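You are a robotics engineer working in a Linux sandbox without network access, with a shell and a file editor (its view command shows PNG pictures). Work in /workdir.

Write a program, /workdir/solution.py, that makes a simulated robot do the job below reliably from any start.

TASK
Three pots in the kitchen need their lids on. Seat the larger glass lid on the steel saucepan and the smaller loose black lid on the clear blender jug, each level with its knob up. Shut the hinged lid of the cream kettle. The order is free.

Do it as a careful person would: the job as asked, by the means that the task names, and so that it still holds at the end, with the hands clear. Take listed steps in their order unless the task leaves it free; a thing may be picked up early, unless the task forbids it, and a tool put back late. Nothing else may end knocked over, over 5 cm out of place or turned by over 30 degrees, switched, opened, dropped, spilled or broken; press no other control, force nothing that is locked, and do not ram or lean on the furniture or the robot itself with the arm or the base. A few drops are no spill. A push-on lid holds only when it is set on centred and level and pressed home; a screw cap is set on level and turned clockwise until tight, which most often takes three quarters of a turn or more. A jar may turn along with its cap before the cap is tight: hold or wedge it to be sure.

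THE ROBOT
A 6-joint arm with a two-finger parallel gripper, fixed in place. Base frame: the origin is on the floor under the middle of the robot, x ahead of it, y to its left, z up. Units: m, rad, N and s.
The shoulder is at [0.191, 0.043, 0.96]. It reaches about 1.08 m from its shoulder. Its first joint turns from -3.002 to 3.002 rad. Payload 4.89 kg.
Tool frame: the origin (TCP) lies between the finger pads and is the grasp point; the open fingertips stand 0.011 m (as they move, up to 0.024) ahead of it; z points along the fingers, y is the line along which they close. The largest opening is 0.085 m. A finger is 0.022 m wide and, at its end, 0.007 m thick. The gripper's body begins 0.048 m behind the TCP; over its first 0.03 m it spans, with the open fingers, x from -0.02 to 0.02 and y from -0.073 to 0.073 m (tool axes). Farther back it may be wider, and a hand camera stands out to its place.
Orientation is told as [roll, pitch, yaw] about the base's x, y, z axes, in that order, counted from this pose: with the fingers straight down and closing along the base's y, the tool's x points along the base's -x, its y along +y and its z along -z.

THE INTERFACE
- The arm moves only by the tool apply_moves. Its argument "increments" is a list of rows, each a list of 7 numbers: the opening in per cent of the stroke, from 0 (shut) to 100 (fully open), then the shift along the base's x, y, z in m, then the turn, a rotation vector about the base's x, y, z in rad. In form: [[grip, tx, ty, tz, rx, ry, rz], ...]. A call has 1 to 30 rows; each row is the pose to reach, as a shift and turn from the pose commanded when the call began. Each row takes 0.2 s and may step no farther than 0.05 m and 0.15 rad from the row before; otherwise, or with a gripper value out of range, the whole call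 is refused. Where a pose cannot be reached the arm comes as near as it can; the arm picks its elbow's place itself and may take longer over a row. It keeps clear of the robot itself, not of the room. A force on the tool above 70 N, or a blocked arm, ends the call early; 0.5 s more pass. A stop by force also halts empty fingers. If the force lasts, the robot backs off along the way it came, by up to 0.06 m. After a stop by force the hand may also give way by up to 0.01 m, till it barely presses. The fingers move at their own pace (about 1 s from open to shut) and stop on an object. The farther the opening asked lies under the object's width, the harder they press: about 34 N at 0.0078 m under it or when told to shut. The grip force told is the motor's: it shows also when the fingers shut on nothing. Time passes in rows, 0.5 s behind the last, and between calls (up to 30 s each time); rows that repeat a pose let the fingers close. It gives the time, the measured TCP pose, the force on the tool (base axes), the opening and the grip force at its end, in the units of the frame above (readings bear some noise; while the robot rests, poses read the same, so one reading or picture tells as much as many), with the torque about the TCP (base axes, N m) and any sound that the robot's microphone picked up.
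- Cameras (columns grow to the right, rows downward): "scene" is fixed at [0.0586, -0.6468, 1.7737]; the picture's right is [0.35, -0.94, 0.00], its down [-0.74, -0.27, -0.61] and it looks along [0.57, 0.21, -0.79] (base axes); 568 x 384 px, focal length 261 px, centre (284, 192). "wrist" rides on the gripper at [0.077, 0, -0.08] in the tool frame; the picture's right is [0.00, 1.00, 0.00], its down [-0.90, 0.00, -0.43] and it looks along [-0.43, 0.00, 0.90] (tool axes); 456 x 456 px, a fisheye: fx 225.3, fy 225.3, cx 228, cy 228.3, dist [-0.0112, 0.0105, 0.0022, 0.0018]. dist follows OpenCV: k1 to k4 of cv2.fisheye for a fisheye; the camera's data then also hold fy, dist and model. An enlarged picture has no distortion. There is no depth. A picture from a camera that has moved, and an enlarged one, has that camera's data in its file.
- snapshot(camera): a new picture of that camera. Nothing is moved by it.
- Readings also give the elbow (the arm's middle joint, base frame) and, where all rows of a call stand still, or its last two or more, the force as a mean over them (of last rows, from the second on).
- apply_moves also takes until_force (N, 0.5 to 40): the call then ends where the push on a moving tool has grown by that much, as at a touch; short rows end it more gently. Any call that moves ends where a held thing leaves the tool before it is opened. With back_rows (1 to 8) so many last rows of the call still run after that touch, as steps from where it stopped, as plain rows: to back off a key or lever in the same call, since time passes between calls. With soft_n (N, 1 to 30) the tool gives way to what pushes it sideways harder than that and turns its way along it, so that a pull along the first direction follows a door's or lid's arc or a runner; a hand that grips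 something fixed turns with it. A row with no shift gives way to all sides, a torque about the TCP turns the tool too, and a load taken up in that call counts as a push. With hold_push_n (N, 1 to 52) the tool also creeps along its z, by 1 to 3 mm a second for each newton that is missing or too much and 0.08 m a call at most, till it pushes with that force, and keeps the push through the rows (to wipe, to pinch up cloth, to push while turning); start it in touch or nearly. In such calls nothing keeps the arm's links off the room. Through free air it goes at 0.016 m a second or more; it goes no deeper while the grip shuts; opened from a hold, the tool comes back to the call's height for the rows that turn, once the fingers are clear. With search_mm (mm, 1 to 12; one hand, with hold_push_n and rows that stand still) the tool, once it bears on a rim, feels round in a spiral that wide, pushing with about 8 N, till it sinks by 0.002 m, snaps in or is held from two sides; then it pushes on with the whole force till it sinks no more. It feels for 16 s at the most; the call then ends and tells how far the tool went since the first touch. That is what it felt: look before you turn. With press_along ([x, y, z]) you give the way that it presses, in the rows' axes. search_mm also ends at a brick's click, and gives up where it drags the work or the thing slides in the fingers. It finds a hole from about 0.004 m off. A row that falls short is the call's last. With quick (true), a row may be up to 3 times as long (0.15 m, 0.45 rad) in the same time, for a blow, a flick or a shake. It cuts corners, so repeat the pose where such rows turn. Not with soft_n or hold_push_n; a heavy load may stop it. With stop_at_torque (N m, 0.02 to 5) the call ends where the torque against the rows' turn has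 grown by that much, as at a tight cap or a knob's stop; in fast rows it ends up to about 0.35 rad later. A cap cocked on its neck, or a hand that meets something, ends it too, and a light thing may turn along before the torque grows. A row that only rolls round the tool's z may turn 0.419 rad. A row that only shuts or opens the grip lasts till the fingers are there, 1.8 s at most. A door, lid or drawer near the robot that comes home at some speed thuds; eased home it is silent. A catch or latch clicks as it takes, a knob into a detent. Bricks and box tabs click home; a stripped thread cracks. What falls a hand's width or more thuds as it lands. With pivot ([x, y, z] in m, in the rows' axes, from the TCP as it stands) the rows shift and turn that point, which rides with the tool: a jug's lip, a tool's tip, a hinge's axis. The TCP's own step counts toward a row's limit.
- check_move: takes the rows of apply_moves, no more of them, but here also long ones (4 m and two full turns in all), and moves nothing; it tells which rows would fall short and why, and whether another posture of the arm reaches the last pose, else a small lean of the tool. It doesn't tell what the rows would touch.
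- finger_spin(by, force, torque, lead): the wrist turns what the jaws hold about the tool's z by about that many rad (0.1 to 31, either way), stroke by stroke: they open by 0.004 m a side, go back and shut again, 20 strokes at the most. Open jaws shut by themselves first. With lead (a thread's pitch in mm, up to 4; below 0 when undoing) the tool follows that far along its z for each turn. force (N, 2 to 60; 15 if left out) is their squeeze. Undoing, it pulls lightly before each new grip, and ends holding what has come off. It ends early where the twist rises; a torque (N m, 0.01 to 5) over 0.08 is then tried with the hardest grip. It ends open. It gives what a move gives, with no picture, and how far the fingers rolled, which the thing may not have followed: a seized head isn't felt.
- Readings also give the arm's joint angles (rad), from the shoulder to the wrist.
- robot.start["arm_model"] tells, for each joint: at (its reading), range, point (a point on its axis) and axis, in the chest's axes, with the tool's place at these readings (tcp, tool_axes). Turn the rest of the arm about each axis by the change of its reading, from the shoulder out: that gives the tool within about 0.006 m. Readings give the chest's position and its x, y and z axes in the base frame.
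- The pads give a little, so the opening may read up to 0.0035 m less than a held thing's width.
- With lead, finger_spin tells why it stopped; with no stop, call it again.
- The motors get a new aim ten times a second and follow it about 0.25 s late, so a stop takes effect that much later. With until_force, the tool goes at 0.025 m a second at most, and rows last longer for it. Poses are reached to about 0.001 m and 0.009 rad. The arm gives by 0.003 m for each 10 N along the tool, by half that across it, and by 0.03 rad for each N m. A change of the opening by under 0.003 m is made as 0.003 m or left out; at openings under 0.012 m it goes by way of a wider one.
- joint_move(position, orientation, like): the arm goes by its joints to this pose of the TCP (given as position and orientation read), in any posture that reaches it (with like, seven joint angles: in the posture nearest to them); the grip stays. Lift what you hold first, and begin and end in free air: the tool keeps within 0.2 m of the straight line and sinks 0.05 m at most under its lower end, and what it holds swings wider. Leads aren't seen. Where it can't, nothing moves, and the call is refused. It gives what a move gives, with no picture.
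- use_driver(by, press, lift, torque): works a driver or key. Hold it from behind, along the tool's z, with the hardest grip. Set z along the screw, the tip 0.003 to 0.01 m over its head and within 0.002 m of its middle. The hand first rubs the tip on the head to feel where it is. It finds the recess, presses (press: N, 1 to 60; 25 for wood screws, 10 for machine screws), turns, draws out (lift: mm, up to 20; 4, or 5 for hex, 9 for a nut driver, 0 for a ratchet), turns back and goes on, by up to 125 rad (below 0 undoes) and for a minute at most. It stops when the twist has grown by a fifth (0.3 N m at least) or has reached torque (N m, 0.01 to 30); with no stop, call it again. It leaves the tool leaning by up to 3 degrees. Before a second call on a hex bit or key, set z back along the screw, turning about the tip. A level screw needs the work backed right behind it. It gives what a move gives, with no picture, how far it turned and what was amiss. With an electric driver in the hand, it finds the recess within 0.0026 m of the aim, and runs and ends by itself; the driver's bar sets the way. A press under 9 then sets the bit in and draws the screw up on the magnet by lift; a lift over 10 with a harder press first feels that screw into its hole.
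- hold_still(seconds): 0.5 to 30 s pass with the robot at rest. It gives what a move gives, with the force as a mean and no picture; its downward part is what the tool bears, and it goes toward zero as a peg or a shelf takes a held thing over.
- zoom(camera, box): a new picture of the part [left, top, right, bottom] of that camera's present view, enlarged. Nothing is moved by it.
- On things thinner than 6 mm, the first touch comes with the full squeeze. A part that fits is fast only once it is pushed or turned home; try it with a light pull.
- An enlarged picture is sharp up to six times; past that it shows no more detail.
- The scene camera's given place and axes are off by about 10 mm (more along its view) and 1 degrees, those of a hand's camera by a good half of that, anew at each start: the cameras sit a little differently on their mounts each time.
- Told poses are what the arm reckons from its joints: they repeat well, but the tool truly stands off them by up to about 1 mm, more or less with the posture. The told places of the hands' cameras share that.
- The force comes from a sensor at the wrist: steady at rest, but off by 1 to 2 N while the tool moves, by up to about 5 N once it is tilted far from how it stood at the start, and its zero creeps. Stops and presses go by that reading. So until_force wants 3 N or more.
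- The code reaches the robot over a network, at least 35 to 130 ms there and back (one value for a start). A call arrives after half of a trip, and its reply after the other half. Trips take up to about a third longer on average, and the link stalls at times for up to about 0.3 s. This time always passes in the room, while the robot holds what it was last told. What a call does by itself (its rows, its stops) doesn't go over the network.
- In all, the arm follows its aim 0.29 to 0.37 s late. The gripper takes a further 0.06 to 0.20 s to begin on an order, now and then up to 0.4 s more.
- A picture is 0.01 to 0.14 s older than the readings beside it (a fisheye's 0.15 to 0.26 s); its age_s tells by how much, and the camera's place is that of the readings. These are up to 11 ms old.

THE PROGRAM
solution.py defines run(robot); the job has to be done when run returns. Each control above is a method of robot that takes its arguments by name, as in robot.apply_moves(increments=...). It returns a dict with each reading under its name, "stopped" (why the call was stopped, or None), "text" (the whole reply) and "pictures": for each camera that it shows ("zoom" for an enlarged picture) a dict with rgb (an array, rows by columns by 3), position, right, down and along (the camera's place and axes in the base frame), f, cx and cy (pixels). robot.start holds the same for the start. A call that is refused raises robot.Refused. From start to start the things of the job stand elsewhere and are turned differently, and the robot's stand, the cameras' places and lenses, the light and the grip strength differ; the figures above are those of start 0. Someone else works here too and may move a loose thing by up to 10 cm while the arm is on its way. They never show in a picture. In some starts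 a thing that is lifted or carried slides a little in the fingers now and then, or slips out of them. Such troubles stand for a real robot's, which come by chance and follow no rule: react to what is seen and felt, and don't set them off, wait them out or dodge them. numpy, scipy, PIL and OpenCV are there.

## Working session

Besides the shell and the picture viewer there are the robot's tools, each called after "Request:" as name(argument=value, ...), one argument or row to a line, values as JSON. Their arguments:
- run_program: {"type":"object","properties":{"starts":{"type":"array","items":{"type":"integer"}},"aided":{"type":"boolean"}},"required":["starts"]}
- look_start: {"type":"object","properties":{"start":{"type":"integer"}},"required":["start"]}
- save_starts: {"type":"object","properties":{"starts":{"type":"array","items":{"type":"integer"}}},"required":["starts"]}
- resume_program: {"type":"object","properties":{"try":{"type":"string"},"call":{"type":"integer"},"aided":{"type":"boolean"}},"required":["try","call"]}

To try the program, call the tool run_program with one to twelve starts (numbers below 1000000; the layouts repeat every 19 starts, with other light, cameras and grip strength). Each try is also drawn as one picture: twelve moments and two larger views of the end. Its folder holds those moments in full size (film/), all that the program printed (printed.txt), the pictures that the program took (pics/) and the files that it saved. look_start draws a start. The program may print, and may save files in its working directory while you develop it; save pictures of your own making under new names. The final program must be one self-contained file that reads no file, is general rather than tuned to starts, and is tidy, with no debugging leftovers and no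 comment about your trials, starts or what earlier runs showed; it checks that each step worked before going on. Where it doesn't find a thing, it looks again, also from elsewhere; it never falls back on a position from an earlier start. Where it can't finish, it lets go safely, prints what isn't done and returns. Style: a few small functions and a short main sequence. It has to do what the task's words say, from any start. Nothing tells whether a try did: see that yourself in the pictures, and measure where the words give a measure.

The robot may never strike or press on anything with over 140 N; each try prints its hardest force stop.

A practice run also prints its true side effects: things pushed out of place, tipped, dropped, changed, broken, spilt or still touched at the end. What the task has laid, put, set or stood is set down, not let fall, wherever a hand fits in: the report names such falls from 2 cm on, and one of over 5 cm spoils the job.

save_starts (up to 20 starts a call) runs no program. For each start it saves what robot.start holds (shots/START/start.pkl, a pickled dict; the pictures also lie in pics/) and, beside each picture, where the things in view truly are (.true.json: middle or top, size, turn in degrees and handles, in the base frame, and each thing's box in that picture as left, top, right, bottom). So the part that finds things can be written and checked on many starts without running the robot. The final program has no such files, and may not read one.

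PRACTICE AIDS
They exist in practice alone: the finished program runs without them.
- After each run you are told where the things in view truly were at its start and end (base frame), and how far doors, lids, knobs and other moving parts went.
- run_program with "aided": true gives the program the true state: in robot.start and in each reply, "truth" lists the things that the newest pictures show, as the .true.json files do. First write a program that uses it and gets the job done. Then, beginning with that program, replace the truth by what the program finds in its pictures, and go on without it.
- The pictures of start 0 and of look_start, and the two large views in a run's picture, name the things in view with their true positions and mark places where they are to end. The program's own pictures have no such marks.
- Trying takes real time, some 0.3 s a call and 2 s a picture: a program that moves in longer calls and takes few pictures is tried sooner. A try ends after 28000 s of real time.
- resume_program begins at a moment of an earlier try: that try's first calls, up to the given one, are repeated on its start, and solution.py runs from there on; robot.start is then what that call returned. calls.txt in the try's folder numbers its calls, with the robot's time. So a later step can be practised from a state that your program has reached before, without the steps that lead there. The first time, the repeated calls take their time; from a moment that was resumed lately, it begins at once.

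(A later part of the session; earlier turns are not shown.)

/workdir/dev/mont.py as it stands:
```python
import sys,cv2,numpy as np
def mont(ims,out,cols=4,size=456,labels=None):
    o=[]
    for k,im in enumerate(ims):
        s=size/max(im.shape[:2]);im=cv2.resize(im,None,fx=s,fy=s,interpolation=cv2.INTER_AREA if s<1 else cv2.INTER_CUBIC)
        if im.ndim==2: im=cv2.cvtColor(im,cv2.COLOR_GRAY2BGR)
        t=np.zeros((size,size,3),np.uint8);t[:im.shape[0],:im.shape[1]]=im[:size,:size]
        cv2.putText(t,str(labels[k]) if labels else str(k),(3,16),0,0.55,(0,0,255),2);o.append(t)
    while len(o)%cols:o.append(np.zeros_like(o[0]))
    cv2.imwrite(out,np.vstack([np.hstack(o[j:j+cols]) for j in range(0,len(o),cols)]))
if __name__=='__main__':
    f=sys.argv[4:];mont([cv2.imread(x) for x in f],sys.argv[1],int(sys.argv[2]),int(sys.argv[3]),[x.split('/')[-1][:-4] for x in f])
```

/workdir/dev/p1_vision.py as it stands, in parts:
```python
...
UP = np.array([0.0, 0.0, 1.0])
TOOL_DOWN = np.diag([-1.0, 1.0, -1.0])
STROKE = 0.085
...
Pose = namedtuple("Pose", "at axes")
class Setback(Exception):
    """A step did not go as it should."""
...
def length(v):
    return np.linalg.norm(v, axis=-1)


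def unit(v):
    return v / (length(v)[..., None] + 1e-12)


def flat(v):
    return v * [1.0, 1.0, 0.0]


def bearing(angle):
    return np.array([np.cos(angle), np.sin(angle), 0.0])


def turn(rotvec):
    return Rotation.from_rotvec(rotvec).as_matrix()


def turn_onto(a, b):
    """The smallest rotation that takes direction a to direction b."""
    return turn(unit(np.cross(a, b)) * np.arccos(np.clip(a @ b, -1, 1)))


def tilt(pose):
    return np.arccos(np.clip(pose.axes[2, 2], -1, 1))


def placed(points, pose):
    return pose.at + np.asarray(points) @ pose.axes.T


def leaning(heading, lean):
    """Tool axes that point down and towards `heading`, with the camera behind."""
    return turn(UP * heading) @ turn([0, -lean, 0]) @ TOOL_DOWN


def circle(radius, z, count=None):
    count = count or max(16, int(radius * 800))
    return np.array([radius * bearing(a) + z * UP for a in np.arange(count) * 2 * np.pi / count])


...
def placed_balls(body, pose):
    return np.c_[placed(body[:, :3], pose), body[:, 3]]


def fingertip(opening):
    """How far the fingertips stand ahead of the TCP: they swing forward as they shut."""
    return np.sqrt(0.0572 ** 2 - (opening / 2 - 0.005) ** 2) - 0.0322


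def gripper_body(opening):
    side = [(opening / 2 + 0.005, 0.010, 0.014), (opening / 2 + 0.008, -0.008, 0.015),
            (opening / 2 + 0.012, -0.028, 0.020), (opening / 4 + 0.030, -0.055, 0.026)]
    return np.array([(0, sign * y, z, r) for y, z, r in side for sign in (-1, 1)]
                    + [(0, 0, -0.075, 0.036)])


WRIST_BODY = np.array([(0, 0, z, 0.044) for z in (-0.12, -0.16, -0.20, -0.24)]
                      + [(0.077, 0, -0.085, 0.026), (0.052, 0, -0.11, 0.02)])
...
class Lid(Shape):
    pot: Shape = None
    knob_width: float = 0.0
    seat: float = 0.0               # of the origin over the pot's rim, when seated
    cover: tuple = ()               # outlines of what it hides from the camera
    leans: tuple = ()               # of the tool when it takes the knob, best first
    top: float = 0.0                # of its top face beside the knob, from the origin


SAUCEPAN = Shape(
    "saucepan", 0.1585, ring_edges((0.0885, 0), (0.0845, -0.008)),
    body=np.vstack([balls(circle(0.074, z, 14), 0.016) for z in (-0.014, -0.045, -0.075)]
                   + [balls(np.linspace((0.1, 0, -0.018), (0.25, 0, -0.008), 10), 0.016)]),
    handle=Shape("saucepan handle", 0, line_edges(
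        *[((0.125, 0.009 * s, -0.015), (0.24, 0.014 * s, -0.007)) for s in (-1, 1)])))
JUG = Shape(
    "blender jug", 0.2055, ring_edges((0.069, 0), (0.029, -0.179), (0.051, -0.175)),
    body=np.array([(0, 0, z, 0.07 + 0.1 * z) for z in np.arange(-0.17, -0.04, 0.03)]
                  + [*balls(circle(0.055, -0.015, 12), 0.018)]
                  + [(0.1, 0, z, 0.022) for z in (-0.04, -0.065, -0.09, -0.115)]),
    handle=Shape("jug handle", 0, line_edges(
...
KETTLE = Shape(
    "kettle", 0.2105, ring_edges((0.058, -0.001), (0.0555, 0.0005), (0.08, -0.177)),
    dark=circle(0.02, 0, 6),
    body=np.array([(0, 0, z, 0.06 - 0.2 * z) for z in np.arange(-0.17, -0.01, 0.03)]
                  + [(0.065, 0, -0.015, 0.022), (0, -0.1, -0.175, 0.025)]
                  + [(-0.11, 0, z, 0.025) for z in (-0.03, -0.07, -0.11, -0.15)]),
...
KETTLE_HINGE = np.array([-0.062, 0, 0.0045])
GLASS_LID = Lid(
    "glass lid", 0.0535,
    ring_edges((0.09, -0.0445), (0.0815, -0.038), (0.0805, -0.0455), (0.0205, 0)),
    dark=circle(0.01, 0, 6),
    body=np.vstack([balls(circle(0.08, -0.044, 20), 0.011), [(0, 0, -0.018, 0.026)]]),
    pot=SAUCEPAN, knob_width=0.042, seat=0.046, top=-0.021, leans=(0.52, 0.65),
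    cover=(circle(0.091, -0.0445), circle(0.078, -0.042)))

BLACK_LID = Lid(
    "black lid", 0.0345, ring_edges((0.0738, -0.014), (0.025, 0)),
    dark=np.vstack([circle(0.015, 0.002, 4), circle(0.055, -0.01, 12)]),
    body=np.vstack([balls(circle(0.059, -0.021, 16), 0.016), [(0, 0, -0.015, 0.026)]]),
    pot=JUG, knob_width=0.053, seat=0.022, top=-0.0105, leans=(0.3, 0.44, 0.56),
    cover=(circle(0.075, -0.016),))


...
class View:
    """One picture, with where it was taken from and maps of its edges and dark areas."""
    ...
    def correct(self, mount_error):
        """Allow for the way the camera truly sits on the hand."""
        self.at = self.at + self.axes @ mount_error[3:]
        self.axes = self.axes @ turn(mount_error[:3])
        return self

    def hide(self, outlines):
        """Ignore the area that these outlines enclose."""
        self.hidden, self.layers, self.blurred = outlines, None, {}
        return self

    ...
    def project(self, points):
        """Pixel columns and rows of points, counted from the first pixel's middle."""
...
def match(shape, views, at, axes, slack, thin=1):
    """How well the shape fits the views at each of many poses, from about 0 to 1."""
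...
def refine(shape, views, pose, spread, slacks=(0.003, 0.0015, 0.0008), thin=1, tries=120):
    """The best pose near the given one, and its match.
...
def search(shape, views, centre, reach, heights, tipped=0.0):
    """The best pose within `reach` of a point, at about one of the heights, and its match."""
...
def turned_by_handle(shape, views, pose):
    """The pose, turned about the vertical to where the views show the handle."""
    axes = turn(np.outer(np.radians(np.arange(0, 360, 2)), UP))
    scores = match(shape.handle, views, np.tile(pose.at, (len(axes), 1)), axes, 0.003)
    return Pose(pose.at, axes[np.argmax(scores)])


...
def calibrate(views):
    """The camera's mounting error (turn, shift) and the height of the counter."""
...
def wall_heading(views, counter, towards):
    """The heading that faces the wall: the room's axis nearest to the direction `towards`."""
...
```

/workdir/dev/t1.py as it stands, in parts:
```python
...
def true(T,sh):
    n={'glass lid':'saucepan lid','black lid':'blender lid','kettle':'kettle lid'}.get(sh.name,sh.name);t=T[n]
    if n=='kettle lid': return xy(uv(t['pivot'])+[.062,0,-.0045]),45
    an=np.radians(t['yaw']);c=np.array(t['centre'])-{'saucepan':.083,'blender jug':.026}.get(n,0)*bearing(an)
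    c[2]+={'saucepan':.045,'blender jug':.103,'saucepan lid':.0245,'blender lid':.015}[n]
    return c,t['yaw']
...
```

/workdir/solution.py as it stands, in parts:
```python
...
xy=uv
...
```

```bash
cd /workdir/dev; cat > p2_job.py <<'E'


# --------------------------------------------------------------------- robot

class Arm:
    """The robot, with the pose and the grip that it was last told."""

    def __init__(self, robot):
        self.robot, self.reading = robot, robot.start
        self.aim, self.grip = self.pose, 100
        self.mount_error = np.zeros(6)
        self.clicked = False

    @property
    def pose(self):
        axes = Rotation.from_euler("xyz", self.reading["orientation"]).as_matrix() @ TOOL_DOWN
        return Pose(np.array(self.reading["position"]), axes)

    @property
    def opening(self):
        return self.reading["gripper_width"]

    def send(self, rows, **options):
        rows = [[float(self.grip), *map(float, row)] for row in rows]
        self.reading = self.robot.apply_moves(increments=rows, **options)
        self.clicked |= "click" in str(self.reading.get("heard"))

    def set_opening(self, opening):
        self.grip = 100 * opening / STROKE
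        self.send(np.zeros((3, 6)))

    def go(self, at, axes, step, **options):
        """Go straight to a pose, and tell why the arm stopped short of it, if it did."""
        axes = self.aim.axes if axes is None else axes
        shift, twist = at - self.aim.at, Rotation.from_matrix(axes @ self.aim.axes.T).as_rotvec()
        count = int(np.clip(np.ceil(max(length(shift) / step, length(twist) / 0.13)), 1, 28))
        shares = np.r_[np.arange(1, count + 1) / count, 1, 1]
        self.send(np.outer(shares, np.r_[shift, twist]), **options)
        stopped = self.reading["stopped"]
        if not stopped and length(self.pose.at - at) > 0.015:
            stopped = "the arm fell short"
        self.aim = self.pose if stopped else Pose(at, axes)
        return stopped

    def move(self, at, axes=None, step=0.04):
        """Move through free air."""
        stopped = self.go(at, axes, step)
        if stopped:
            raise Setback(stopped)

    def feel(self, at, force, axes=None):
        """Move slowly, and tell whether something was met on the way."""
        return bool(self.go(at, axes, 0.005, until_force=force))

    def look(self):
        picture = self.robot.snapshot(camera="wrist")["pictures"]["wrist"]
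        return View(picture, self.pose, self.opening).correct(self.mount_error)


def look_around(arm, swing=0.0):
    """Pictures from an arc of places in front of the robot, with the hand turned differently."""
    views = []
    for side, reach, heading, lean in SURVEY:
        arm.move(reach * bearing(side + swing) + SURVEY_HEIGHT * UP, leaning(heading + swing, lean))
        views.append(arm.look())
    return views


SURVEY_HEIGHT = 1.27
SURVEY = [(-0.87, 0.45, -0.09, 0.26), (-0.70, 0.48, -0.79, 0.52), (-0.26, 0.52, -1.22, 0.17),
          (0.21, 0.56, -0.52, 0.44), (-0.14, 0.52, 0.35, 0.26)]
IN_REACH = (np.array([0.6, 0.0]), 0.72)


class Kitchen:
    """The counter, the way to the wall, and where each thing was last seen."""

    def __init__(self, arm):
        self.arm = arm
        views = [arm.look(), *look_around(arm)]
        arm.mount_error, self.counter = calibrate(views)
        views = [view.correct(arm.mount_error) for view in views]
        self.cruise = self.counter + 0.3
        self.places = {shape: self.spot(shape, views, *IN_REACH)[0] for shape in THINGS}
        self.first_places = dict(self.places)
        middles = np.array([place.at for place in self.places.values()])
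        self.heading = wall_heading(views, self.counter, middles.mean(0))
        self.inward, self.along = bearing(self.heading), bearing(self.heading + np.pi / 2)
        self.deepest = np.sort(middles @ self.inward)[1] + 0.19

    def spot(self, shape, views, centre, reach, anyhow=False):
        """The thing's pose in the views, and its match. With `anyhow` a lid may be raised or tipped."""
        heights, tipped = [self.counter + shape.height], 0.0
        if anyhow and isinstance(shape, Lid):
            heights, tipped = np.linspace(heights[0], self.seat(shape)[2], 5), 0.12
        pose, score = search(shape, views, centre, reach, heights, tipped)
        return turned_by_handle(shape, views, pose) if shape.handle else pose, score

    def seat(self, lid):
        """Where the lid's knob is when the lid sits on its pot."""
        return self.places[lid.pot].at + lid.seat * UP

    def obstacles(self, *but):
        return np.vstack([placed_balls(shape.body, place)
                          for shape, place in self.places.items() if shape not in but])

    def withdraw(self):
        """Back the empty hand out to the height at which it travels."""
        arm = self.arm
        if arm.aim.at[2] < self.cruise - 0.005:
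            arm.move(arm.aim.at - 0.09 * arm.aim.axes[:, 2])
        if arm.aim.at[2] < self.cruise - 0.005:
            arm.move(flat(arm.aim.at) + self.cruise * UP)

    def close_views(self, at):
        """Two pictures of a place, taken from in front of the wall units."""
        eye = flat(at) - max(0.11, at @ self.inward - self.deepest) * self.inward
        eye[2] = max(self.cruise, at[2] + 0.13)
        views, axes = [], leaning(self.heading, 0.52 if at[2] > self.counter + 0.1 else 0.3)
        for side in sorted((-0.06, 0.06), key=lambda s: length(eye + s * self.along - self.arm.aim.at)):
            self.arm.move(eye + side * self.along, axes)
            views.append(self.arm.look())
        return views

    def find(self, shape):
        """Look at a thing from close by; if it isn't there, search the counter for it."""
        for swing in (0.08, -0.08, 0.16, -0.16):
            guess = self.places[shape].at
            views = self.close_views(guess)
            pose, score = self.spot(shape, views, guess, 0.14)
            if score < shape.sure:
                pose, score = self.spot(shape, views, guess, 0.2, anyhow=True)
            if score < shape.sure:
                pose, _ = self.spot(shape, look_around(self.arm, swing), *IN_REACH, anyhow=True)
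            self.places[shape] = pose
            if score >= shape.sure and length(flat(pose.at - guess)) < 0.05:
                return pose
        raise Setback(f"the {shape.name} is not to be seen")


def crowding(body, stops, obstacles):
    """A cost that grows fast as a body of balls, taken through the stops, nears the obstacles."""
    trail = np.vstack([np.linspace(a, b, 2 + int(length(b - a) / 0.015)) for a, b in zip(stops, stops[1:])])
    gaps = cdist((trail[:, None] + body[:, :3]).reshape(-1, 3), obstacles[:, :3]) - obstacles[:, 3]
    gaps = (gaps.min(1).reshape(len(trail), -1) - body[:, 3]).min(1)
    return np.exp(-gaps / 0.008).sum()


def hand_body(axes, opening):
    return placed_balls(np.vstack([gripper_body(opening), WRIST_BODY]), Pose(np.zeros(3), axes))


# -------------------------------------------------------------------- kettle

def shut_kettle(kitchen):
    """Tip the lid over with the shut fingers, then press it until its catch clicks."""
    arm, kettle = kitchen.arm, kitchen.find(KETTLE)
    axes = leaning(kitchen.heading, 0.61)

    def over_lid(angle, gap):
        """The TCP's place with the fingertips `gap` off the front of the lid, opened by `angle`."""
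        hinge = Pose(placed(KETTLE_HINGE, kettle), kettle.axes @ turn([0, -angle, 0]))
        return placed([0.098, 0, gap], hinge) - 0.018 * axes[:, 2]

    arm.set_opening(0)
    arm.clicked = False
    arm.move(over_lid(1.83, 0.022), axes)
    for angle in (1.4, 1.1, 0.8):
        arm.feel(over_lid(angle, 0.022), 15)
    arm.move(over_lid(0, 0.04))
    for force in (16, 28, 40, 40):
        if arm.clicked:
            break
        if not arm.feel(over_lid(0, -0.015), force):
            break
    height = (arm.pose.at - over_lid(0, 0))[2]
    arm.move(arm.aim.at + 0.03 * UP, step=0.015)
    kitchen.withdraw()
    arm.set_opening(STROKE)
    if not arm.clicked:
        raise Setback(f"its catch did not click {height}")


# ---------------------------------------------------------------------- lids

STAND_OFF = 0.09
GRIP_DEPTH = 0.006      # how far the fingertips stay over the lid's top face


def grasp_pose(kitchen, lid):
    """The way to take the lid by its knob that keeps the hand clearest of the other things."""
    place, obstacles, options = kitchen.places[lid], kitchen.obstacles(lid), []
    for (rank, lean), swing in product(enumerate(lid.leans), np.radians(np.arange(-60, 61, 15))):
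        axes = turn_onto(UP, place.axes[:, 2]) @ leaning(kitchen.heading + swing, lean)
        reach = fingertip(lid.knob_width) * np.cos(lean) + 0.011 * np.sin(lean)
        at = placed([0, 0, lid.top + lid.finger_gap + reach], place)
        stops = [at, at - STAND_OFF * axes[:, 2]]
        stops.append(flat(stops[1]) + max(kitchen.cruise, stops[1][2]) * UP)
        cost = crowding(hand_body(axes, lid.knob_width + 0.024), stops, obstacles)
        options.append((cost + 0.3 * rank + abs(swing), Pose(at, axes)))
    return min(options, key=lambda option: option[0])[1]


def still_there(kitchen, lid, within):
    """Look at the lid from the hand's place, note where it is, and tell whether it stayed."""
    view, before = kitchen.arm.look(), kitchen.places[lid]
    pose, score = refine(lid, [view], before, (0.003, 0.003, 0.0005, 0, 0, 0))
    if score < lid.sure:
        pose, score = search(lid, [view], before.at, 0.13, [before.at[2]])
    if score < lid.sure:
        raise Setback(f"the {lid.name} is no longer where it was")
    kitchen.places[lid] = pose
    return length(flat(pose.at - before.at)) < within


def take(kitchen, lid):
    """Grip the lid by its knob, following it if it is moved meanwhile."""
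    arm = kitchen.arm
    arm.set_opening(lid.knob_width + 0.024)
    for _ in range(5):
        grasp = grasp_pose(kitchen, lid)
        before = grasp.at - STAND_OFF * grasp.axes[:, 2]
        arm.move(flat(before) + max(kitchen.cruise, before[2]) * UP, grasp.axes)
        arm.move(before)
        seen = kitchen.places[lid].at
        if still_there(kitchen, lid, 0.015):
            at = grasp.at + kitchen.places[lid].at - seen
            arm.move(at - 0.05 * grasp.axes[:, 2])
            blocked = arm.feel(at, 5)
            if still_there(kitchen, lid, 0.005) and not blocked:
                arm.set_opening(0)
                if holds(arm, lid) and still_there(kitchen, lid, 0.005):
                    return
                arm.set_opening(lid.knob_width + 0.024)
        kitchen.withdraw()
    raise Setback(f"the fingers did not get the {lid.name}'s knob")


def holds(arm, lid):
    return abs(arm.opening - lid.knob_width) < 0.008


class Load:
    """A lid in the hand."""

    def __init__(self, kitchen, lid):
        self.kitchen, self.arm, self.lid = kitchen, kitchen.arm, lid
        place, camera_side = kitchen.places[lid], self.arm.pose.axes[:, 1]
        x = unit(np.cross(camera_side, place.axes[:, 2]))
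        self.note(Pose(place.at, np.c_[x, np.cross(place.axes[:, 2], x), place.axes[:, 2]]))

    def note(self, pose):
        tool = self.arm.pose
        self.hold = Pose((pose.at - tool.at) @ tool.axes, tool.axes.T @ pose.axes)

    @property
    def pose(self):
        tool = self.arm.pose
        return Pose(placed(self.hold.at, tool), tool.axes @ self.hold.axes)

    def tool_at(self, at, axes):
        return at - axes @ self.hold.at

    def levelled(self, heading=None):
        """Tool axes with which the lid is level and the hand faces `heading`."""
        axes = turn_onto(self.arm.aim.axes @ self.hold.axes[:, 2], UP) @ self.arm.aim.axes
        if heading is None:
            return axes
        return turn(UP * (heading + np.pi / 2 - np.arctan2(axes[1, 1], axes[0, 1]))) @ axes

    def body(self, axes):
        lid = placed_balls(self.lid.body, Pose(np.zeros(3), np.eye(3)))
        hand = hand_body(axes, self.lid.knob_width)
        hand[:, :3] -= axes @ self.hold.at
        return np.vstack([lid, hand])

    def carry(self, at, axes=None, step=0.03):
        axes = self.arm.aim.axes if axes is None else axes
        try:
            self.arm.move(self.tool_at(at, axes), axes, step)
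        finally:
            self.kitchen.places[self.lid] = self.pose
        if not holds(self.arm, self.lid):
            raise Setback(f"the {self.lid.name} slipped out")

    def check(self):
        """Look whether the lid has slid in the fingers. Gives the view past the lid."""
        view = self.arm.look()
        _, unmoved = refine(self.lid, [view], self.pose, (0.0005,) * 3 + (0,) * 3, (0.0015, 0.0008))
        pose, score = max((refine(self.lid, [view], self.pose, (0.005, 0.001, 0.005, 0.05, 0.2, 0),
                                  (0.012, 0.006, 0.003, 0.0015, 0.0008)) for _ in range(4)),
                          key=lambda fit: fit[1])
        if score > unmoved + 0.1:
            self.note(pose)
        return view.hide([placed(outline, self.pose) for outline in self.lid.cover])


def lift(load, height):
    """Slide the lid out from under whatever stands behind it, and raise it where that is free."""
    kitchen, lid, start = load.kitchen, load.lid, load.pose.at
    if start[2] > kitchen.seat(lid)[2] - 0.03:
        load.carry(flat(start) + height * UP, load.levelled(), step=0.01)
        return
    back = flat(kitchen.first_places[lid].at - start)
    out = start + 0.007 * UP - 0.012 * kitchen.inward + unit(back) * min(length(back), 0.04)
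    load.carry(start + 0.007 * UP, step=0.01)
    load.carry(out, step=0.015)
    body, obstacles = load.body(load.arm.aim.axes), kitchen.obstacles(lid)

    def way(side, front):
        low = out + 0.045 * UP
        aside = low + side * kitchen.along - front * kitchen.inward
        return [out, low, aside, flat(aside) + height * UP]

    side, front = min(product(np.arange(-0.15, 0.16, 0.03), (0, 0.02, 0.04, 0.06)),
                      key=lambda c: crowding(body, way(*c), obstacles) + 4 * abs(c[0]) + 16 * c[1])
    for stop in way(side, front)[1:]:
        if length(stop - load.pose.at) > 0.003:
            load.carry(stop, load.levelled())


def bring_over_pot(load, height):
    """Carry the lid, level, to right over its pot, and see that the pot is still there."""
    kitchen, lid = load.kitchen, load.lid
    for _ in range(4):
        pot, start = kitchen.places[lid.pot], load.pose.at
        axes, over = load.levelled(kitchen.heading), flat(pot.at) + height * UP
        body, obstacles = load.body(axes), kitchen.obstacles(lid, lid.pot)
        run = ((over - start) @ kitchen.along) * kitchen.along
        via = min((start + share * run for share in np.linspace(0, 1, 6)),
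                  key=lambda via: crowding(body, [start, via, over], obstacles)
                  + 2 * (length(via - start) + length(over - via)))
        if length(over - via) > 0.14:
            load.carry(via, axes)
        beside = over + 0.13 * unit(via - over)
        load.carry(beside, axes)
        views = [load.check()]
        load.carry(over, load.levelled(kitchen.heading))
        views.append(load.check())
        pose, score = refine(lid.pot, views[1:], pot, (0.002, 0.002, 0.0005, 0, 0, 0))
        if score > 0.33 and length(pose.at - pot.at) < 0.007:
            kitchen.places[lid.pot] = Pose((pot.at + pose.at) / 2, pot.axes)
            return
        load.carry(beside)
        kitchen.places[lid.pot], _ = kitchen.spot(lid.pot, [views[1], load.check()], pot.at, 0.13)
    raise Setback(f"the {lid.pot.name} is not to be seen under the lid")


def lower(load, at):
    """Lower the lid towards a place until it touches, and tell how far over it that was."""
    axes = load.levelled()
    load.carry(flat(at) + load.pose.at[2] * UP, axes)
    load.arm.feel(load.tool_at(at - 0.012 * UP, axes), 4)
    load.kitchen.places[load.lid] = load.pose
    return load.pose.at[2] - at[2]


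def is_seated(kitchen, lid):
    seat = kitchen.seat(lid)
    pose, score = search(lid, kitchen.close_views(seat), seat, 0.03, [seat[2]], 0.06)
    if score < lid.sure:
        return False
    kitchen.places[lid] = pose
    return abs(pose.at[2] - seat[2]) + 0.08 * tilt(pose) < 0.0055


def put_lid_on(kitchen, lid):
    arm = kitchen.arm
    if length(flat(kitchen.places[lid].at - kitchen.seat(lid))) > 0.06:
        kitchen.find(lid.pot)
    kitchen.find(lid)
    take(kitchen, lid)
    load = Load(kitchen, lid)
    height = kitchen.places[lid.pot].at[2] + lid.height + 0.03
    lift(load, height)
    for _ in range(3):
        bring_over_pot(load, height)
        if abs(lower(load, kitchen.seat(lid))) < 0.0055:
            break
        load.carry(flat(load.pose.at) + height * UP, step=0.015)
    else:
        lower(load, kitchen.seat(lid))
    arm.set_opening(lid.knob_width + 0.024)
    kitchen.withdraw()
    arm.set_opening(STROKE)
    if not is_seated(kitchen, lid):
        raise Setback(f"the {lid.name} does not sit right")


def attempt(kitchen, job, step, *arguments):
    for _ in range(4):
        try:
            return step(kitchen, *arguments)
        except Setback as setback:
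            print(f"Could not {job} yet: {setback}.")
            kitchen.arm.set_opening(STROKE)
            kitchen.withdraw()
    print(f"Not done: {job}.")


def run(robot):
    kitchen = Kitchen(Arm(robot))
    attempt(kitchen, "shut the kettle", shut_kettle)
    attempt(kitchen, "put the black lid on the blender jug", put_lid_on, BLACK_LID)
    attempt(kitchen, "put the glass lid on the saucepan", put_lid_on, GLASS_LID)
E
python - <<'E'
s=open('/workdir/dev/p1_vision.py').read()
s=s.replace("    top: float = 0.0                # of its top face beside the knob, from the origin\n","    top: float = 0.0                # of its top face beside the knob, from the origin\n    finger_gap: float = 0.004\n")
s=s.replace("leans=(0.52, 0.65)","leans=(0.61,)")
s=s.replace("    cover=(circle(0.091, -0.0445), circle(0.078, -0.042)))","    cover=(circle(0.091, -0.0445), circle(0.078, -0.042)), sure=0.42)")
s=s.replace("    cover=(circle(0.075, -0.016),))\n","    cover=(circle(0.075, -0.016),), sure=0.42, finger_gap=0.002)\n\nTHINGS = (KETTLE, SAUCEPAN, JUG, GLASS_LID, BLACK_LID)\n")
open('/workdir/dev/p1_vision.py','w').write(s)
E
cat > hook.py <<'E'


# ---- dev hook
import pickle, time, traceback, builtins
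np.set_printoptions(precision=4,suppress=True,linewidth=200)
_S=np.sqrt(.5)
def _uv(p): p=np.asarray(p,float); return np.stack([(p[...,0]+p[...,1])*_S,(p[...,0]-p[...,1])*_S,p[...,2]],-1)
_F=[];_LOG=[];_T={};_ARM=[]
def _log(*a):
    if not _F: _F.append(open('log.txt','w'))
    _F[0].write(' '.join(map(str,a))+'\n');_F[0].flush()
def print(*a):
    _log('PRINT',*a);builtins.print(*[str(x)[:160] for x in a])
_NM={'glass lid':'saucepan lid','black lid':'blender lid','kettle':'kettle lid'}
def _true(sh):
    n=_NM.get(sh.name,sh.name);t=_T.get(n)
    if t is None: return None
    if n=='kettle lid': return _uv(_uv(t['pivot'])+[.062,0,-.0045])
    c=np.array(t['centre'])-{'saucepan':.083,'blender jug':.026}.get(n,0)*bearing(np.radians(t['yaw']))
    c[2]+={'saucepan':.045,'blender jug':.103,'saucepan lid':.0245,'blender lid':.015}[n]
    return c
def _stack():
    return '>'.join(f.name for f in traceback.extract_stack() if f.filename==__file__ and f.name[0] not in '_<w' and f.name not in('run','attempt','go','send','move'))[-48:]
class _Robot:
    def __init__(s,r): s._r=r;s.start=r.start;s._note(r.start);s.n=0;s.rel={}
    def _note(s,r):
        for t in r.get('truth',[]):
            o=_T.get(t['name']);held=_ARM and _ARM[0].grip==0 and t['name'].endswith('lid') and np.linalg.norm(np.array(t['centre'])-r.get('position',_ARM[0].pose.at))<.06
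            if o and not held and t['name']!='kettle lid' and np.linalg.norm(np.array(o['centre'])-t['centre'])>.004: _log('  MOVED',t['name'],_uv(o['centre']),_uv(t['centre']),'tilt',t.get('tilt'))
            if held and 'position' in r and t['name']!='kettle lid': _log('    held',(_uv(np.array(t['centre'])-r['position'])*1e3).round(1),'tilt',t.get('tilt'))
            _T[t['name']]=t
    def __getattr__(s,k):
        f=getattr(s._r,k)
        if not callable(f) or k=='Refused': return f
        def _call(**kw):
            r=f(**kw);s.n+=1
            if k=='apply_moves':
                _log(s.n,f"{r['t']:.0f}s",_stack(),_uv(r['position']).round(4),'F',r['wrist_force'],'w',r['gripper_width'],{a:b for a,b in kw.items() if a!='increments'} or '',(r['stopped'] or '')[:150],r.get('heard',''))
            s._note(r)
            if k=='snapshot':
                a=_ARM[0];_LOG.append(dict(n=s.n,tag=_stack(),cam='wrist',pic=r['pictures']['wrist'],p=a.pose.at,R=a.pose.axes,w=a.opening,T=dict(_T),cal=a.mount_error))
            return r
        return _call
def _wrap(name):
    f=globals()[name]
    def wrapped(shape,views,*a,**k):
        p,s=f(shape,views,*a,**k)
        st=traceback.extract_stack()
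        if not any(x.name=='search' for x in st):
            c=_true(shape);_log('   ',name,shape.name,len(views),_uv(p.at),'err',None if c is None else (_uv(p.at-c)*1e3).round(1),'tilt %.1f score %.2f'%(np.degrees(tilt(p)),s))
        return p,s
    globals()[name]=wrapped
_wrap('search');_wrap('refine')
_ai=Arm.__init__
def _init(s,r): _ai(s,r);_ARM.append(s)
Arm.__init__=_init
_run=run
def run(robot):
    try: _run(_Robot(robot))
    finally:
        pickle.dump(_LOG,open('log.pkl','wb'))
        for n in _T: _log('END',n,_uv(_T[n]['centre']),_T[n].get('tilt'),_T[n].get('now'))
E
cat > mk.sh <<'E'
#!/bin/sh
cd /workdir/dev
if [ "$1" = final ]; then cat p1_vision.py p2_job.py > ../solution.py; else cat p1_vision.py p2_job.py hook.py > ../solution.py; fi
python -m py_compile ../solution.py && wc -l ../solution.py
E
chmod +x mk.sh; ./mk.sh
```

```text
866 ../solution.py
```

Request:
run_program(
  starts=[1,9],
  aided=true,
)

```text
start 1: the program ran to its end; ended at 281 s after 181 calls; force stops 0; side effects: none; picture: runs/007_start1/film.png
truly, at the start (base frame, m): saucepan lid middle [0.417, -0.305, 0.929], turned 162.0 degrees; saucepan middle [0.725, -0.268, 1.014], turned 143.0 degrees; blender lid middle [0.622, -0.085, 0.919], turned -135.0 degrees; blender jug middle [0.803, 0.081, 1.003], turned 45.0 degrees; kettle lid middle [0.589, -0.54, 1.172], turned to 82.0 degrees (shut 0.0, open 82.0)
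truly, at the end (base frame, m): saucepan lid middle [0.791, -0.317, 1.081], turned 162.0 degrees; saucepan middle [0.725, -0.268, 1.014], turned 143.0 degrees; blender lid middle [0.785, 0.063, 1.112], turned -134.0 degrees; blender jug middle [0.803, 0.082, 1.003], turned 45.0 degrees; kettle lid middle [0.625, -0.505, 1.115], turned to -0.0 degrees (shut 0.0, open 82.0); induction plate middle [0.812, -0.246, 0.932], turned -135.0 degrees; induction plate heat dial middle [0.631, -0.178, 0.937], turned to 210.0 degrees (shut 210.0, open 0.0); induction plate plug middle [0.876, -0.537, 1.1], turned -135.0 degrees; plate middle [0.755, -0.5, 1.461], turned -135.0 degrees; sandwich press switch middle [0.903, 0.031, 0.928], turned to -7.0 degrees (shut -7.0, open 7.0); sandwich press plug middle [1.152, -0.261, 1.1], turned -135.0 degrees; induction plate cord middle [0.883, -0.487, 0.946]; kettle middle [0.604, -0.524, 1.014], turned -135.0 degrees; sandwich press plate middle [1.061, 0.028, 0.993], turned to -0.0 degrees (shut 0.0, open 100.0)
truly, parts that move: kettle lid turns from 0 (shut) to 82 (open) degrees: 82 at the start, -0 to 82 on the way, -0 at the end; toaster lever slides from 0 (shut) to 76 (open) mm: -0 at the start, -0 to -0 on the way, -0 at the end; toaster browning dial turns from 0 (shut) to 250 (open) degrees: 100 at the start, 100 to 100 on the way, 100 at the end; kettle switch turns from 0 (shut) to 14 (open) degrees: 0 at the start, 0 to 0 on the way, 0 at the end; induction plate heat dial turns from 210 (shut) to 0 (open) degrees: 210 at the start, 210 to 210 on the way, 210 at the end; toaster cancel button slides from 0 (shut) to 2 (open) mm: -0 at the start, -0 to -0 on the way, -0 at the end; sandwich press switch turns from -7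 (shut) to 7 (open) degrees: -7 at the start, -7 to -7 on the way, -7 at the end; sandwich press plate turns from 0 (shut) to 100 (open) degrees: -0 at the start, -0 to -0 on the way, -0 at the end
Could not put the black lid on the blender jug yet: the black lid does not sit right.
Could not put the black lid on the blender jug yet: the black lid does not sit right.
Could not put the black lid on the blender jug yet: the black lid does not sit right.

start 9: the program ran to its end; ended at 153 s after 96 calls; force stops 0; side effects: none; picture: runs/007_start9/film.png
truly, at the start (base frame, m): saucepan lid middle [0.429, -0.392, 0.929], turned 123.0 degrees; saucepan middle [0.76, -0.304, 1.014], turned -136.0 degrees; blender lid middle [0.587, -0.12, 0.919], turned -135.0 degrees; blender jug middle [0.767, 0.046, 1.003], turned 45.0 degrees; kettle lid middle [0.554, -0.575, 1.172], turned to 82.0 degrees (shut 0.0, open 82.0)
truly, at the end (base frame, m): saucepan lid middle [0.819, -0.245, 1.08], turned 124.0 degrees; saucepan middle [0.76, -0.303, 1.014], turned -136.0 degrees; blender lid middle [0.746, 0.028, 1.112], turned -135.0 degrees; blender jug middle [0.767, 0.046, 1.003], turned 45.0 degrees; kettle lid middle [0.589, -0.54, 1.115], turned to -0.0 degrees (shut 0.0, open 82.0); induction plate middle [0.776, -0.281, 0.932], turned -135.0 degrees; sandwich press plate middle [1.026, -0.008, 0.993], turned to -0.0 degrees (shut 0.0, open 100.0); induction plate heat dial middle [0.595, -0.213, 0.937], turned to 210.0 degrees (shut 210.0, open 0.0); sandwich press plug middle [1.117, -0.296, 1.1], turned -135.0 degrees; sandwich press middle [1.042, -0.024, 0.934], turned -135.0 degrees
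truly, parts that move: kettle lid turns from 0 (shut) to 82 (open) degrees: 82 at the start, -0 to 82 on the way, -0 at the end; kettle switch turns from 0 (shut) to 14 (open) degrees: 0 at the start, 0 to 0 on the way, 0 at the end; toaster lever slides from 0 (shut) to 76 (open) mm: -0 at the start, -0 to -0 on the way, -0 at the end; toaster browning dial turns from 0 (shut) to 250 (open) degrees: 100 at the start, 100 to 100 on the way, 100 at the end; toaster cancel button slides from 0 (shut) to 2 (open) mm: -0 at the start, -0 to -0 on the way, -0 at the end; induction plate heat dial turns from 210 (shut) to 0 (open) degrees: 210 at the start, 210 to 210 on the way, 210 at the end; sandwich press switch turns from -7 (shut) to 7 (open) degrees: -7 at the start, -7 to -7 on the way, -7 at the end; sandwich press plate turns from 0 (shut) to 100 (open) degrees: -0 at the start, -0 to -0 on the way, -0 at the end
```

```bash
cd /workdir/runs; grep -v "refine black lid 1\|refine glass lid 1" 007_start9/log.txt | cut -c1-175 | head -120; grep "search black" 007_start1/log.txt
```

```text
2 3s look_around [-0.0382  0.4484  1.2699] F [0.2, 0.0, 0.0] w 0.0851   
4 5s look_around [0.0404 0.478  1.2703] F [-0.7, -0.6, 0.4] w 0.0851   
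6 7s look_around [0.2611 0.4495 1.2703] F [-0.5, 0.0, 0.2] w 0.0851   
8 10s look_around [0.4694 0.305  1.2701] F [-0.1, -1.1, 0.2] w 0.0851   
10 12s look_around [0.3126 0.4158 1.2699] F [0.7, 0.2, -0.5] w 0.0851   
    search kettle 6 [0.0403 0.7972 1.1078] err [ 1.7 -1.1 -2.7] tilt 0.0 score 0.40
    search saucepan 6 [0.4066 0.7493 1.0587] err [ 1.1 -4.5 -0.3] tilt 0.0 score 0.37
    search blender jug 6 [0.5501 0.5084 1.106 ] err [ 1.2 -1.4 -0. ] tilt 0.0 score 0.38
    search glass lid 6 [0.0276 0.5808 0.952 ] err [ 1.4  0.3 -1.5] tilt 0.0 score 0.53
    search black lid 6 [0.3311 0.4993 0.9318] err [ 0.9 -0.6 -2.2] tilt 0.0 score 0.46
12 23s shut_kettle>find>close_views [0.1005 0.6871 1.2374] F [0.0, -0.1, 0.9] w 0.0851   
14 25s shut_kettle>find>close_views [-0.0202  0.6871  1.2377] F [-0.2, -0.1, 0.8] w 0.0851   
  MOVED slice of bread [-0.0799  0.8874  1.457 ] [-0.2199  0.8874  1.457 ] tilt None
  MOVED slice of bread [-0.2199  0.8874  1.457 ] [-0.0799  0.8874  1.457 ] tilt None
  MOVED slice of bread [-0.0799  0.8874  1.457 ] [-0.2199  0.8874  1.457 ] tilt None
    search kettle 2 [0.0401 0.7973 1.1083] err [ 1.4 -1.  -2.2] tilt 0.0 score 0.48
16 29s shut_kettle>set_opening [-0.02    0.6871  1.2377] F [-0.1, -0.3, 0.6] w 0.0   
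  MOVED slice of bread [-0.2199  0.8874  1.457 ] [-0.0799  0.8874  1.457 ] tilt None
  MOVED slice of bread [-0.0799  0.8874  1.457 ] [-0.2199  0.8874  1.457 ] tilt None
17 30s shut_kettle [-0.0683  0.7896  1.2166] F [-0.1, 0.0, 0.5] w 0.0   
  MOVED slice of bread [-0.2199  0.8874  1.457 ] [-0.0799  0.8874  1.457 ] tilt None
  MOVED slice of bread [-0.0799  0.8874  1.457 ] [-0.2199  0.8874  1.457 ] tilt None
18 33s shut_kettle>feel [-0.0274  0.7882  1.2273] F [-0.4, -1.0, 0.6] w 0.0 {'until_force': 15}  
  MOVED slice of bread [-0.2199  0.8874  1.457 ] [-0.0799  0.8874  1.457 ] tilt None
  MOVED slice of bread [-0.0799  0.8874  1.457 ] [-0.2199  0.8874  1.457 ] tilt None
19 36s shut_kettle>feel [0.0023 0.7885 1.2256] F [-0.2, -0.6, 0.8] w 0.0 {'until_force': 15}  
  MOVED slice of bread [-0.2199  0.8874  1.457 ] [-0.0799  0.8874  1.457 ] tilt None
  MOVED slice of bread [-0.0799  0.8874  1.457 ] [-0.2199  0.8874  1.457 ] tilt None
20 38s shut_kettle>feel [0.0303 0.7871 1.2131] F [-0.5, -0.7, 0.9] w 0.0 {'until_force': 15}  
  MOVED slice of bread [-0.2199  0.8874  1.457 ] [-0.0799  0.8874  1.457 ] tilt None
  MOVED slice of bread [-0.0799  0.8874  1.457 ] [-0.2199  0.8874  1.457 ] tilt None
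21 40s shut_kettle [0.0759 0.7865 1.1677] F [-0.3, -0.7, 1.0] w 0.0   
  MOVED slice of bread [-0.2199  0.8874  1.457 ] [-0.0799  0.8874  1.457 ] tilt None
22 42s shut_kettle>feel [0.0767 0.7862 1.143 ] F [0.6, -0.8, 2.5] w 0.0 {'until_force': 16} stopped in row 9: the force on the tool changed by as much as was asked; the comman
23 44s shut_kettle [0.0757 0.7864 1.172 ] F [-0.2, -0.4, 0.3] w 0.0   
24 46s shut_kettle [0.0762 0.7344 1.2455] F [-0.1, -0.9, 0.5] w 0.0   
  MOVED slice of bread [-0.0799  0.8874  1.457 ] [-0.2199  0.8874  1.457 ] tilt None
25 48s shut_kettle>set_opening [0.0763 0.7345 1.2455] F [0.0, -0.8, 0.7] w 0.0851   
  MOVED slice of bread [-0.2199  0.8874  1.457 ] [-0.0799  0.8874  1.457 ] tilt None
  MOVED slice of bread [-0.0799  0.8874  1.457 ] [-0.2199  0.8874  1.457 ] tilt None
26 52s put_lid_on>find>close_views [0.489  0.3982 1.2354] F [-0.1, -1.0, 0.6] w 0.0848   
28 54s put_lid_on>find>close_views [0.61   0.3988 1.2346] F [-0.4, -0.7, 0.8] w 0.0848   
    search blender jug 2 [0.5498 0.5079 1.1053] err [ 1.  -2.  -0.7] tilt 0.0 score 0.49
30 57s put_lid_on>find>close_views [0.3909 0.3898 1.1988] F [-0.4, 0.3, 0.0] w 0.0848   
32 59s put_lid_on>find>close_views [0.271  0.3889 1.1986] F [0.1, -0.1, 0.3] w 0.0848   
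    search black lid 2 [0.331  0.4986 0.9314] err [ 0.8 -1.4 -2.6] tilt 0.0 score 0.55
34 61s put_lid_on>take>set_opening [0.271  0.389  1.1986] F [0.2, -0.4, 0.0] w 0.0768   
35 63s put_lid_on>take [0.3301 0.4721 1.1982] F [-0.8, -0.1, 0.5] w 0.0768   
36 65s put_lid_on>take [0.3304 0.4719 1.0317] F [0.0, 0.2, 0.9] w 0.0768   
38 67s put_lid_on>take [0.3305 0.4849 0.9956] F [-0.1, 0.1, 0.6] w 0.0768   
39 70s put_lid_on>take>feel [0.33   0.4996 0.9475] F [-0.5, 0.1, 0.7] w 0.0768 {'until_force': 5}  
41 72s put_lid_on>take>set_opening [0.3299 0.4995 0.9478] F [-0.5, 0.2, 0.6] w 0.052   
    held [ -0.4   1.1 -27.8] tilt 0
43 74s put_lid_on>lift>carry [0.3289 0.4994 0.954 ] F [-0.3, -0.1, -1.4] w 0.052   
    held [ -0.1   0.6 -28. ] tilt 0
44 75s put_lid_on>lift>carry [0.3292 0.4859 0.9545] F [0.4, -0.4, -0.6] w 0.052   
    held [ -0.4  -0.1 -28.5] tilt 0
45 77s put_lid_on>lift>carry [0.3295 0.4862 0.9992] F [-0.4, 0.0, -1.1] w 0.052   
    held [ -0.7  -0.4 -28.2] tilt 1
46 79s put_lid_on>lift>carry [0.3294 0.4863 1.1821] F [-0.1, -0.1, -1.2] w 0.052   
    held [ -0.6  -0.6 -28.1] tilt 1
47 81s put_lid_on>bring_over_pot>carry [0.3287 0.4863 1.1816] F [0.0, 0.1, -1.3] w 0.052   
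    held [ -1.3  -0.6 -28.6] tilt 1
48 83s put_lid_on>bring_over_pot>carry [0.419  0.4953 1.1817] F [-0.3, -0.3, -0.5] w 0.052   
    held [ -0.4  -0.3 -28.7] tilt 0
50 85s put_lid_on>bring_over_pot>carry [0.5485 0.5066 1.1819] F [-0.2, -0.3, -0.8] w 0.052   
    held [ -0.5   0.4 -27.9] tilt 1
    refine blender jug 1 [0.547  0.5078 1.1041] err [-1.9 -2.  -1.9] tilt 0.0 score 0.37
52 88s put_lid_on>lower>carry [0.5467 0.5069 1.1814] F [-0.1, -0.6, -0.6] w 0.052   
    held [ -0.8  -0.6 -28.4] tilt 1
53 90s put_lid_on>lower>feel [0.5472 0.5076 1.1405] F [0.3, -0.4, -0.4] w 0.052 {'until_force': 4} stopped in row 11: the force on the tool changed by as much as was asked; th
    held [  0.1   0.1 -28.5] tilt 0
54 92s put_lid_on>set_opening [0.5472 0.5076 1.1407] F [-0.1, -0.6, 0.4] w 0.0776   
55 94s put_lid_on [0.5469 0.4815 1.227 ] F [0.0, -0.1, -0.1] w 0.0776   
56 96s put_lid_on>set_opening [0.5469 0.4815 1.227 ] F [-0.2, -0.1, -0.4] w 0.0851   
57 97s put_lid_on>is_seated>close_views [0.4885 0.3968 1.2568] F [0.4, -0.4, 0.5] w 0.0851   
59 99s put_lid_on>is_seated>close_views [0.6084 0.3975 1.2566] F [-0.6, -0.6, 0.8] w 0.0851   
    search black lid 2 [0.5469 0.5041 1.1251] err [-0.4 -3.6 -1.9] tilt 2.4 score 0.55
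61 103s put_lid_on>find>close_views [0.4663 0.6389 1.1991] F [-0.4, -0.1, 0.5] w 0.0851   
63 104s put_lid_on>find>close_views [0.3465 0.6382 1.1995] F [0.0, -0.2, 0.4] w 0.0851   
    search saucepan 2 [0.4068 0.7515 1.0572] err [ 1.4 -2.3 -1.8] tilt 0.0 score 0.66
65 108s put_lid_on>find>close_views [0.0878 0.4699 1.1996] F [0.2, 0.1, -0.1] w 0.0851   
67 110s put_lid_on>find>close_views [-0.0323  0.47    1.1995] F [0.1, 0.2, 0.5] w 0.0851   
    search glass lid 2 [0.0275 0.5812 0.952 ] err [ 1.3  0.6 -1.5] tilt 0.0 score 0.61
69 113s put_lid_on>take>set_opening [-0.0322  0.47    1.1995] F [-0.1, 0.4, 0.6] w 0.0664   
70 115s put_lid_on>take [0.0273 0.5282 1.1995] F [-0.5, -0.4, 0.7] w 0.0664   
71 117s put_lid_on>take [0.0274 0.5288 1.0343] F [-0.1, -0.9, 0.6] w 0.0664   
73 118s put_lid_on>take [0.0276 0.552  1.0026] F [-0.2, -0.6, 1.0] w 0.0664   
74 122s put_lid_on>take>feel [0.0276 0.5808 0.9614] F [0.0, -0.2, 1.0] w 0.0664 {'until_force': 5}  
76 124s put_lid_on>take>set_opening [0.0275 0.5806 0.9615] F [-0.3, 0.0, 1.2] w 0.0403   
    held [ -1.3  -0.1 -32.5] tilt 0
78 126s put_lid_on>lift>carry [0.0278 0.5798 0.9684] F [-0.1, -0.4, -2.2] w 0.0403   
    held [ -0.9   0.1 -32.4] tilt 0
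79 127s put_lid_on>lift>carry [0.0267 0.5682 0.9686] F [0.3, -0.6, -2.3] w 0.0403   
    held [ -1.3   0.3 -32.6] tilt 0
80 128s put_lid_on>lift>carry [0.0269 0.5679 1.0138] F [0.3, -0.2, -2.3] w 0.0403   
    held [ -1.4   0.6 -31.8] tilt 0
81 131s put_lid_on>lift>carry [0.0269 0.5682 1.1494] F [-0.3, -0.5, -2.4] w 0.0403   
    held [ -0.7  -0.4 -32.4] tilt 0
82 132s put_lid_on>bring_over_pot>carry [0.1021 0.5674 1.1496] F [-0.3, -0.8, -2.1] w 0.0403   
    held [ -1.    0.4 -31.6] tilt 0
83 135s put_lid_on>bring_over_pot>carry [0.2948 0.6833 1.1495] F [-0.5, -0.8, -2.4] w 0.0403   
    held [ -1.3   0.5 -32.5] tilt 0
85 138s put_lid_on>bring_over_pot>carry [0.4058 0.7505 1.1492] F [-0.5, -0.5, -2.4] w 0.0403   
    held [ -1.3   0.5 -31.2] tilt 0
    refine saucepan 1 [0.4074 0.7525 1.057 ] err [ 2.  -1.3 -2. ] tilt 0.0 score 0.73
87 140s put_lid_on>lower>carry [0.4057 0.7507 1.1494] F [-0.3, -0.3, -2.4] w 0.0403   
    held [ -1.3   0.3 -31.4] tilt 0
88 143s put_lid_on>lower>feel [0.4063 0.7514 1.1142] F [0.2, -0.4, -2.1] w 0.0403 {'until_force': 4} stopped in row 9: the force on the tool changed by as much as was asked; t
    held [ -1.1   0.3 -31.2] tilt 1
89 144s put_lid_on>set_opening [0.4062 0.7512 1.1151] F [0.0, -0.3, 0.7] w 0.0664   
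90 146s put_lid_on [0.4065 0.6998 1.1891] F [0.3, -0.6, 0.6] w 0.0664   
91 148s put_lid_on [0.4062 0.7001 1.1999] F [0.0, -0.4, 0.5] w 0.0664   
92 149s put_lid_on>set_opening [0.4062 0.7001 1.1999] F [0.1, -0.4, 0.7] w 0.0851   
93 151s put_lid_on>is_seated>close_views [0.3473 0.6416 1.2344] F [0.4, -0.4, 0.1] w 0.0851   
95 153s put_lid_on>is_seated>close_views [0.4674 0.6421 1.2335] F [-0.3, -0.4, 0.9] w 0.0851   
    search glass lid 2 [0.4071 0.7517 1.104 ] err [ 1.2 -0.7 -0.5] tilt 1.5 score 0.51
END saucepan lid [0.4059 0.7524 1.08  ] 0 None
END saucepan [0.3231 0.7517 1.014 ] 0 None
END blender lid [0.5473 0.5077 1.112 ] 0 None
    search black lid 6 [0.3814 0.4984 0.9339] err [ 1.7 -1.5 -0.1] tilt 0.0 score 0.46
    search black lid 2 [0.3811 0.5007 0.932 ] err [ 1.4  0.8 -2. ] tilt 0.0 score 0.56
    search black lid 2 [0.6003 0.5051 1.1252] err [ 0.6 -2.6 -1.8] tilt 3.0 score 0.58
    search black lid 2 [0.595  0.6888 0.9454] err [  -4.6  181.1 -181.6] tilt 0.0 score 0.11
    search black lid 2 [0.6006 0.5036 1.1266] err [ 0.9 -4.1 -0.4] tilt 2.9 score 0.60
    search black lid 2 [0.5999 0.5058 1.1265] err [ 1.  -4.1 -0.5] tilt 3.0 score 0.57
    search black lid 2 [0.601  0.6678 0.9587] err [   2.1  158.  -168.3] tilt 0.0 score 0.12
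    search black lid 2 [0.599  0.511  1.1271] err [0.1 1.2 0.1] tilt 0.3 score 0.56
    search black lid 2 [0.6019 0.5037 1.1243] err [ 0.8 -2.6 -2.7] tilt 3.3 score 0.58
    search black lid 2 [0.6028 0.6678 0.9585] err [   1.8  161.5 -168.5] tilt 0.0 score 0.11
    search black lid 2 [0.6018 0.5019 1.1263] err [ 0.8 -4.4 -0.7] tilt 3.0 score 0.59
    search black lid 2 [0.6004 0.5125 1.1269] err [ 0.8  2.  -0.1] tilt 0.1 score 0.56
```

```bash
cd /workdir/dev; cat > ov.py <<'E'
from t1 import *
from mont import mont
def W(e): return View(e['pic'],Pose(e['p'],e['R']),e['w']).correct(e['cal'])
def crop(v,at,rad,pts=None,size=700,gamma=.6):
    c=v.project(at);h=v.picture['f']*rad/length(at-v.at);k=size/(2*h)
    M=np.array([[k,0,size/2-k*c[0]],[0,k,size/2-k*c[1]]],float)
    im=cv2.warpAffine(v.picture['rgb'][...,::-1].copy(),M,(size,size),flags=cv2.INTER_CUBIC)
    im=(255*(im/255.)**gamma).astype(np.uint8)
    if pts is not None:
        for q in v.project(pts): cv2.circle(im,(int(k*q[0]+M[0,2]),int(k*q[1]+M[1,2])),1,(0,0,255),-1)
    return im
if __name__=='__main__':
    L=pickle.load(open('../runs/007_start1/log.pkl','rb'));ims=[];lab=[]
    for i,e in enumerate(L[:22]):
        if i in(10,12,14,15,16,18):
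            c,_=true(e['T'],BLACK_LID);v=W(e);ims.append(crop(v,c-.012*UP,.1,c+BLACK_LID.edges[::2,:3],520));lab.append(e['tag'][-25:])
    mont(ims,'/tmp/m.png',3,520,lab)
E
python ov.py
```

```text
(no output)
```

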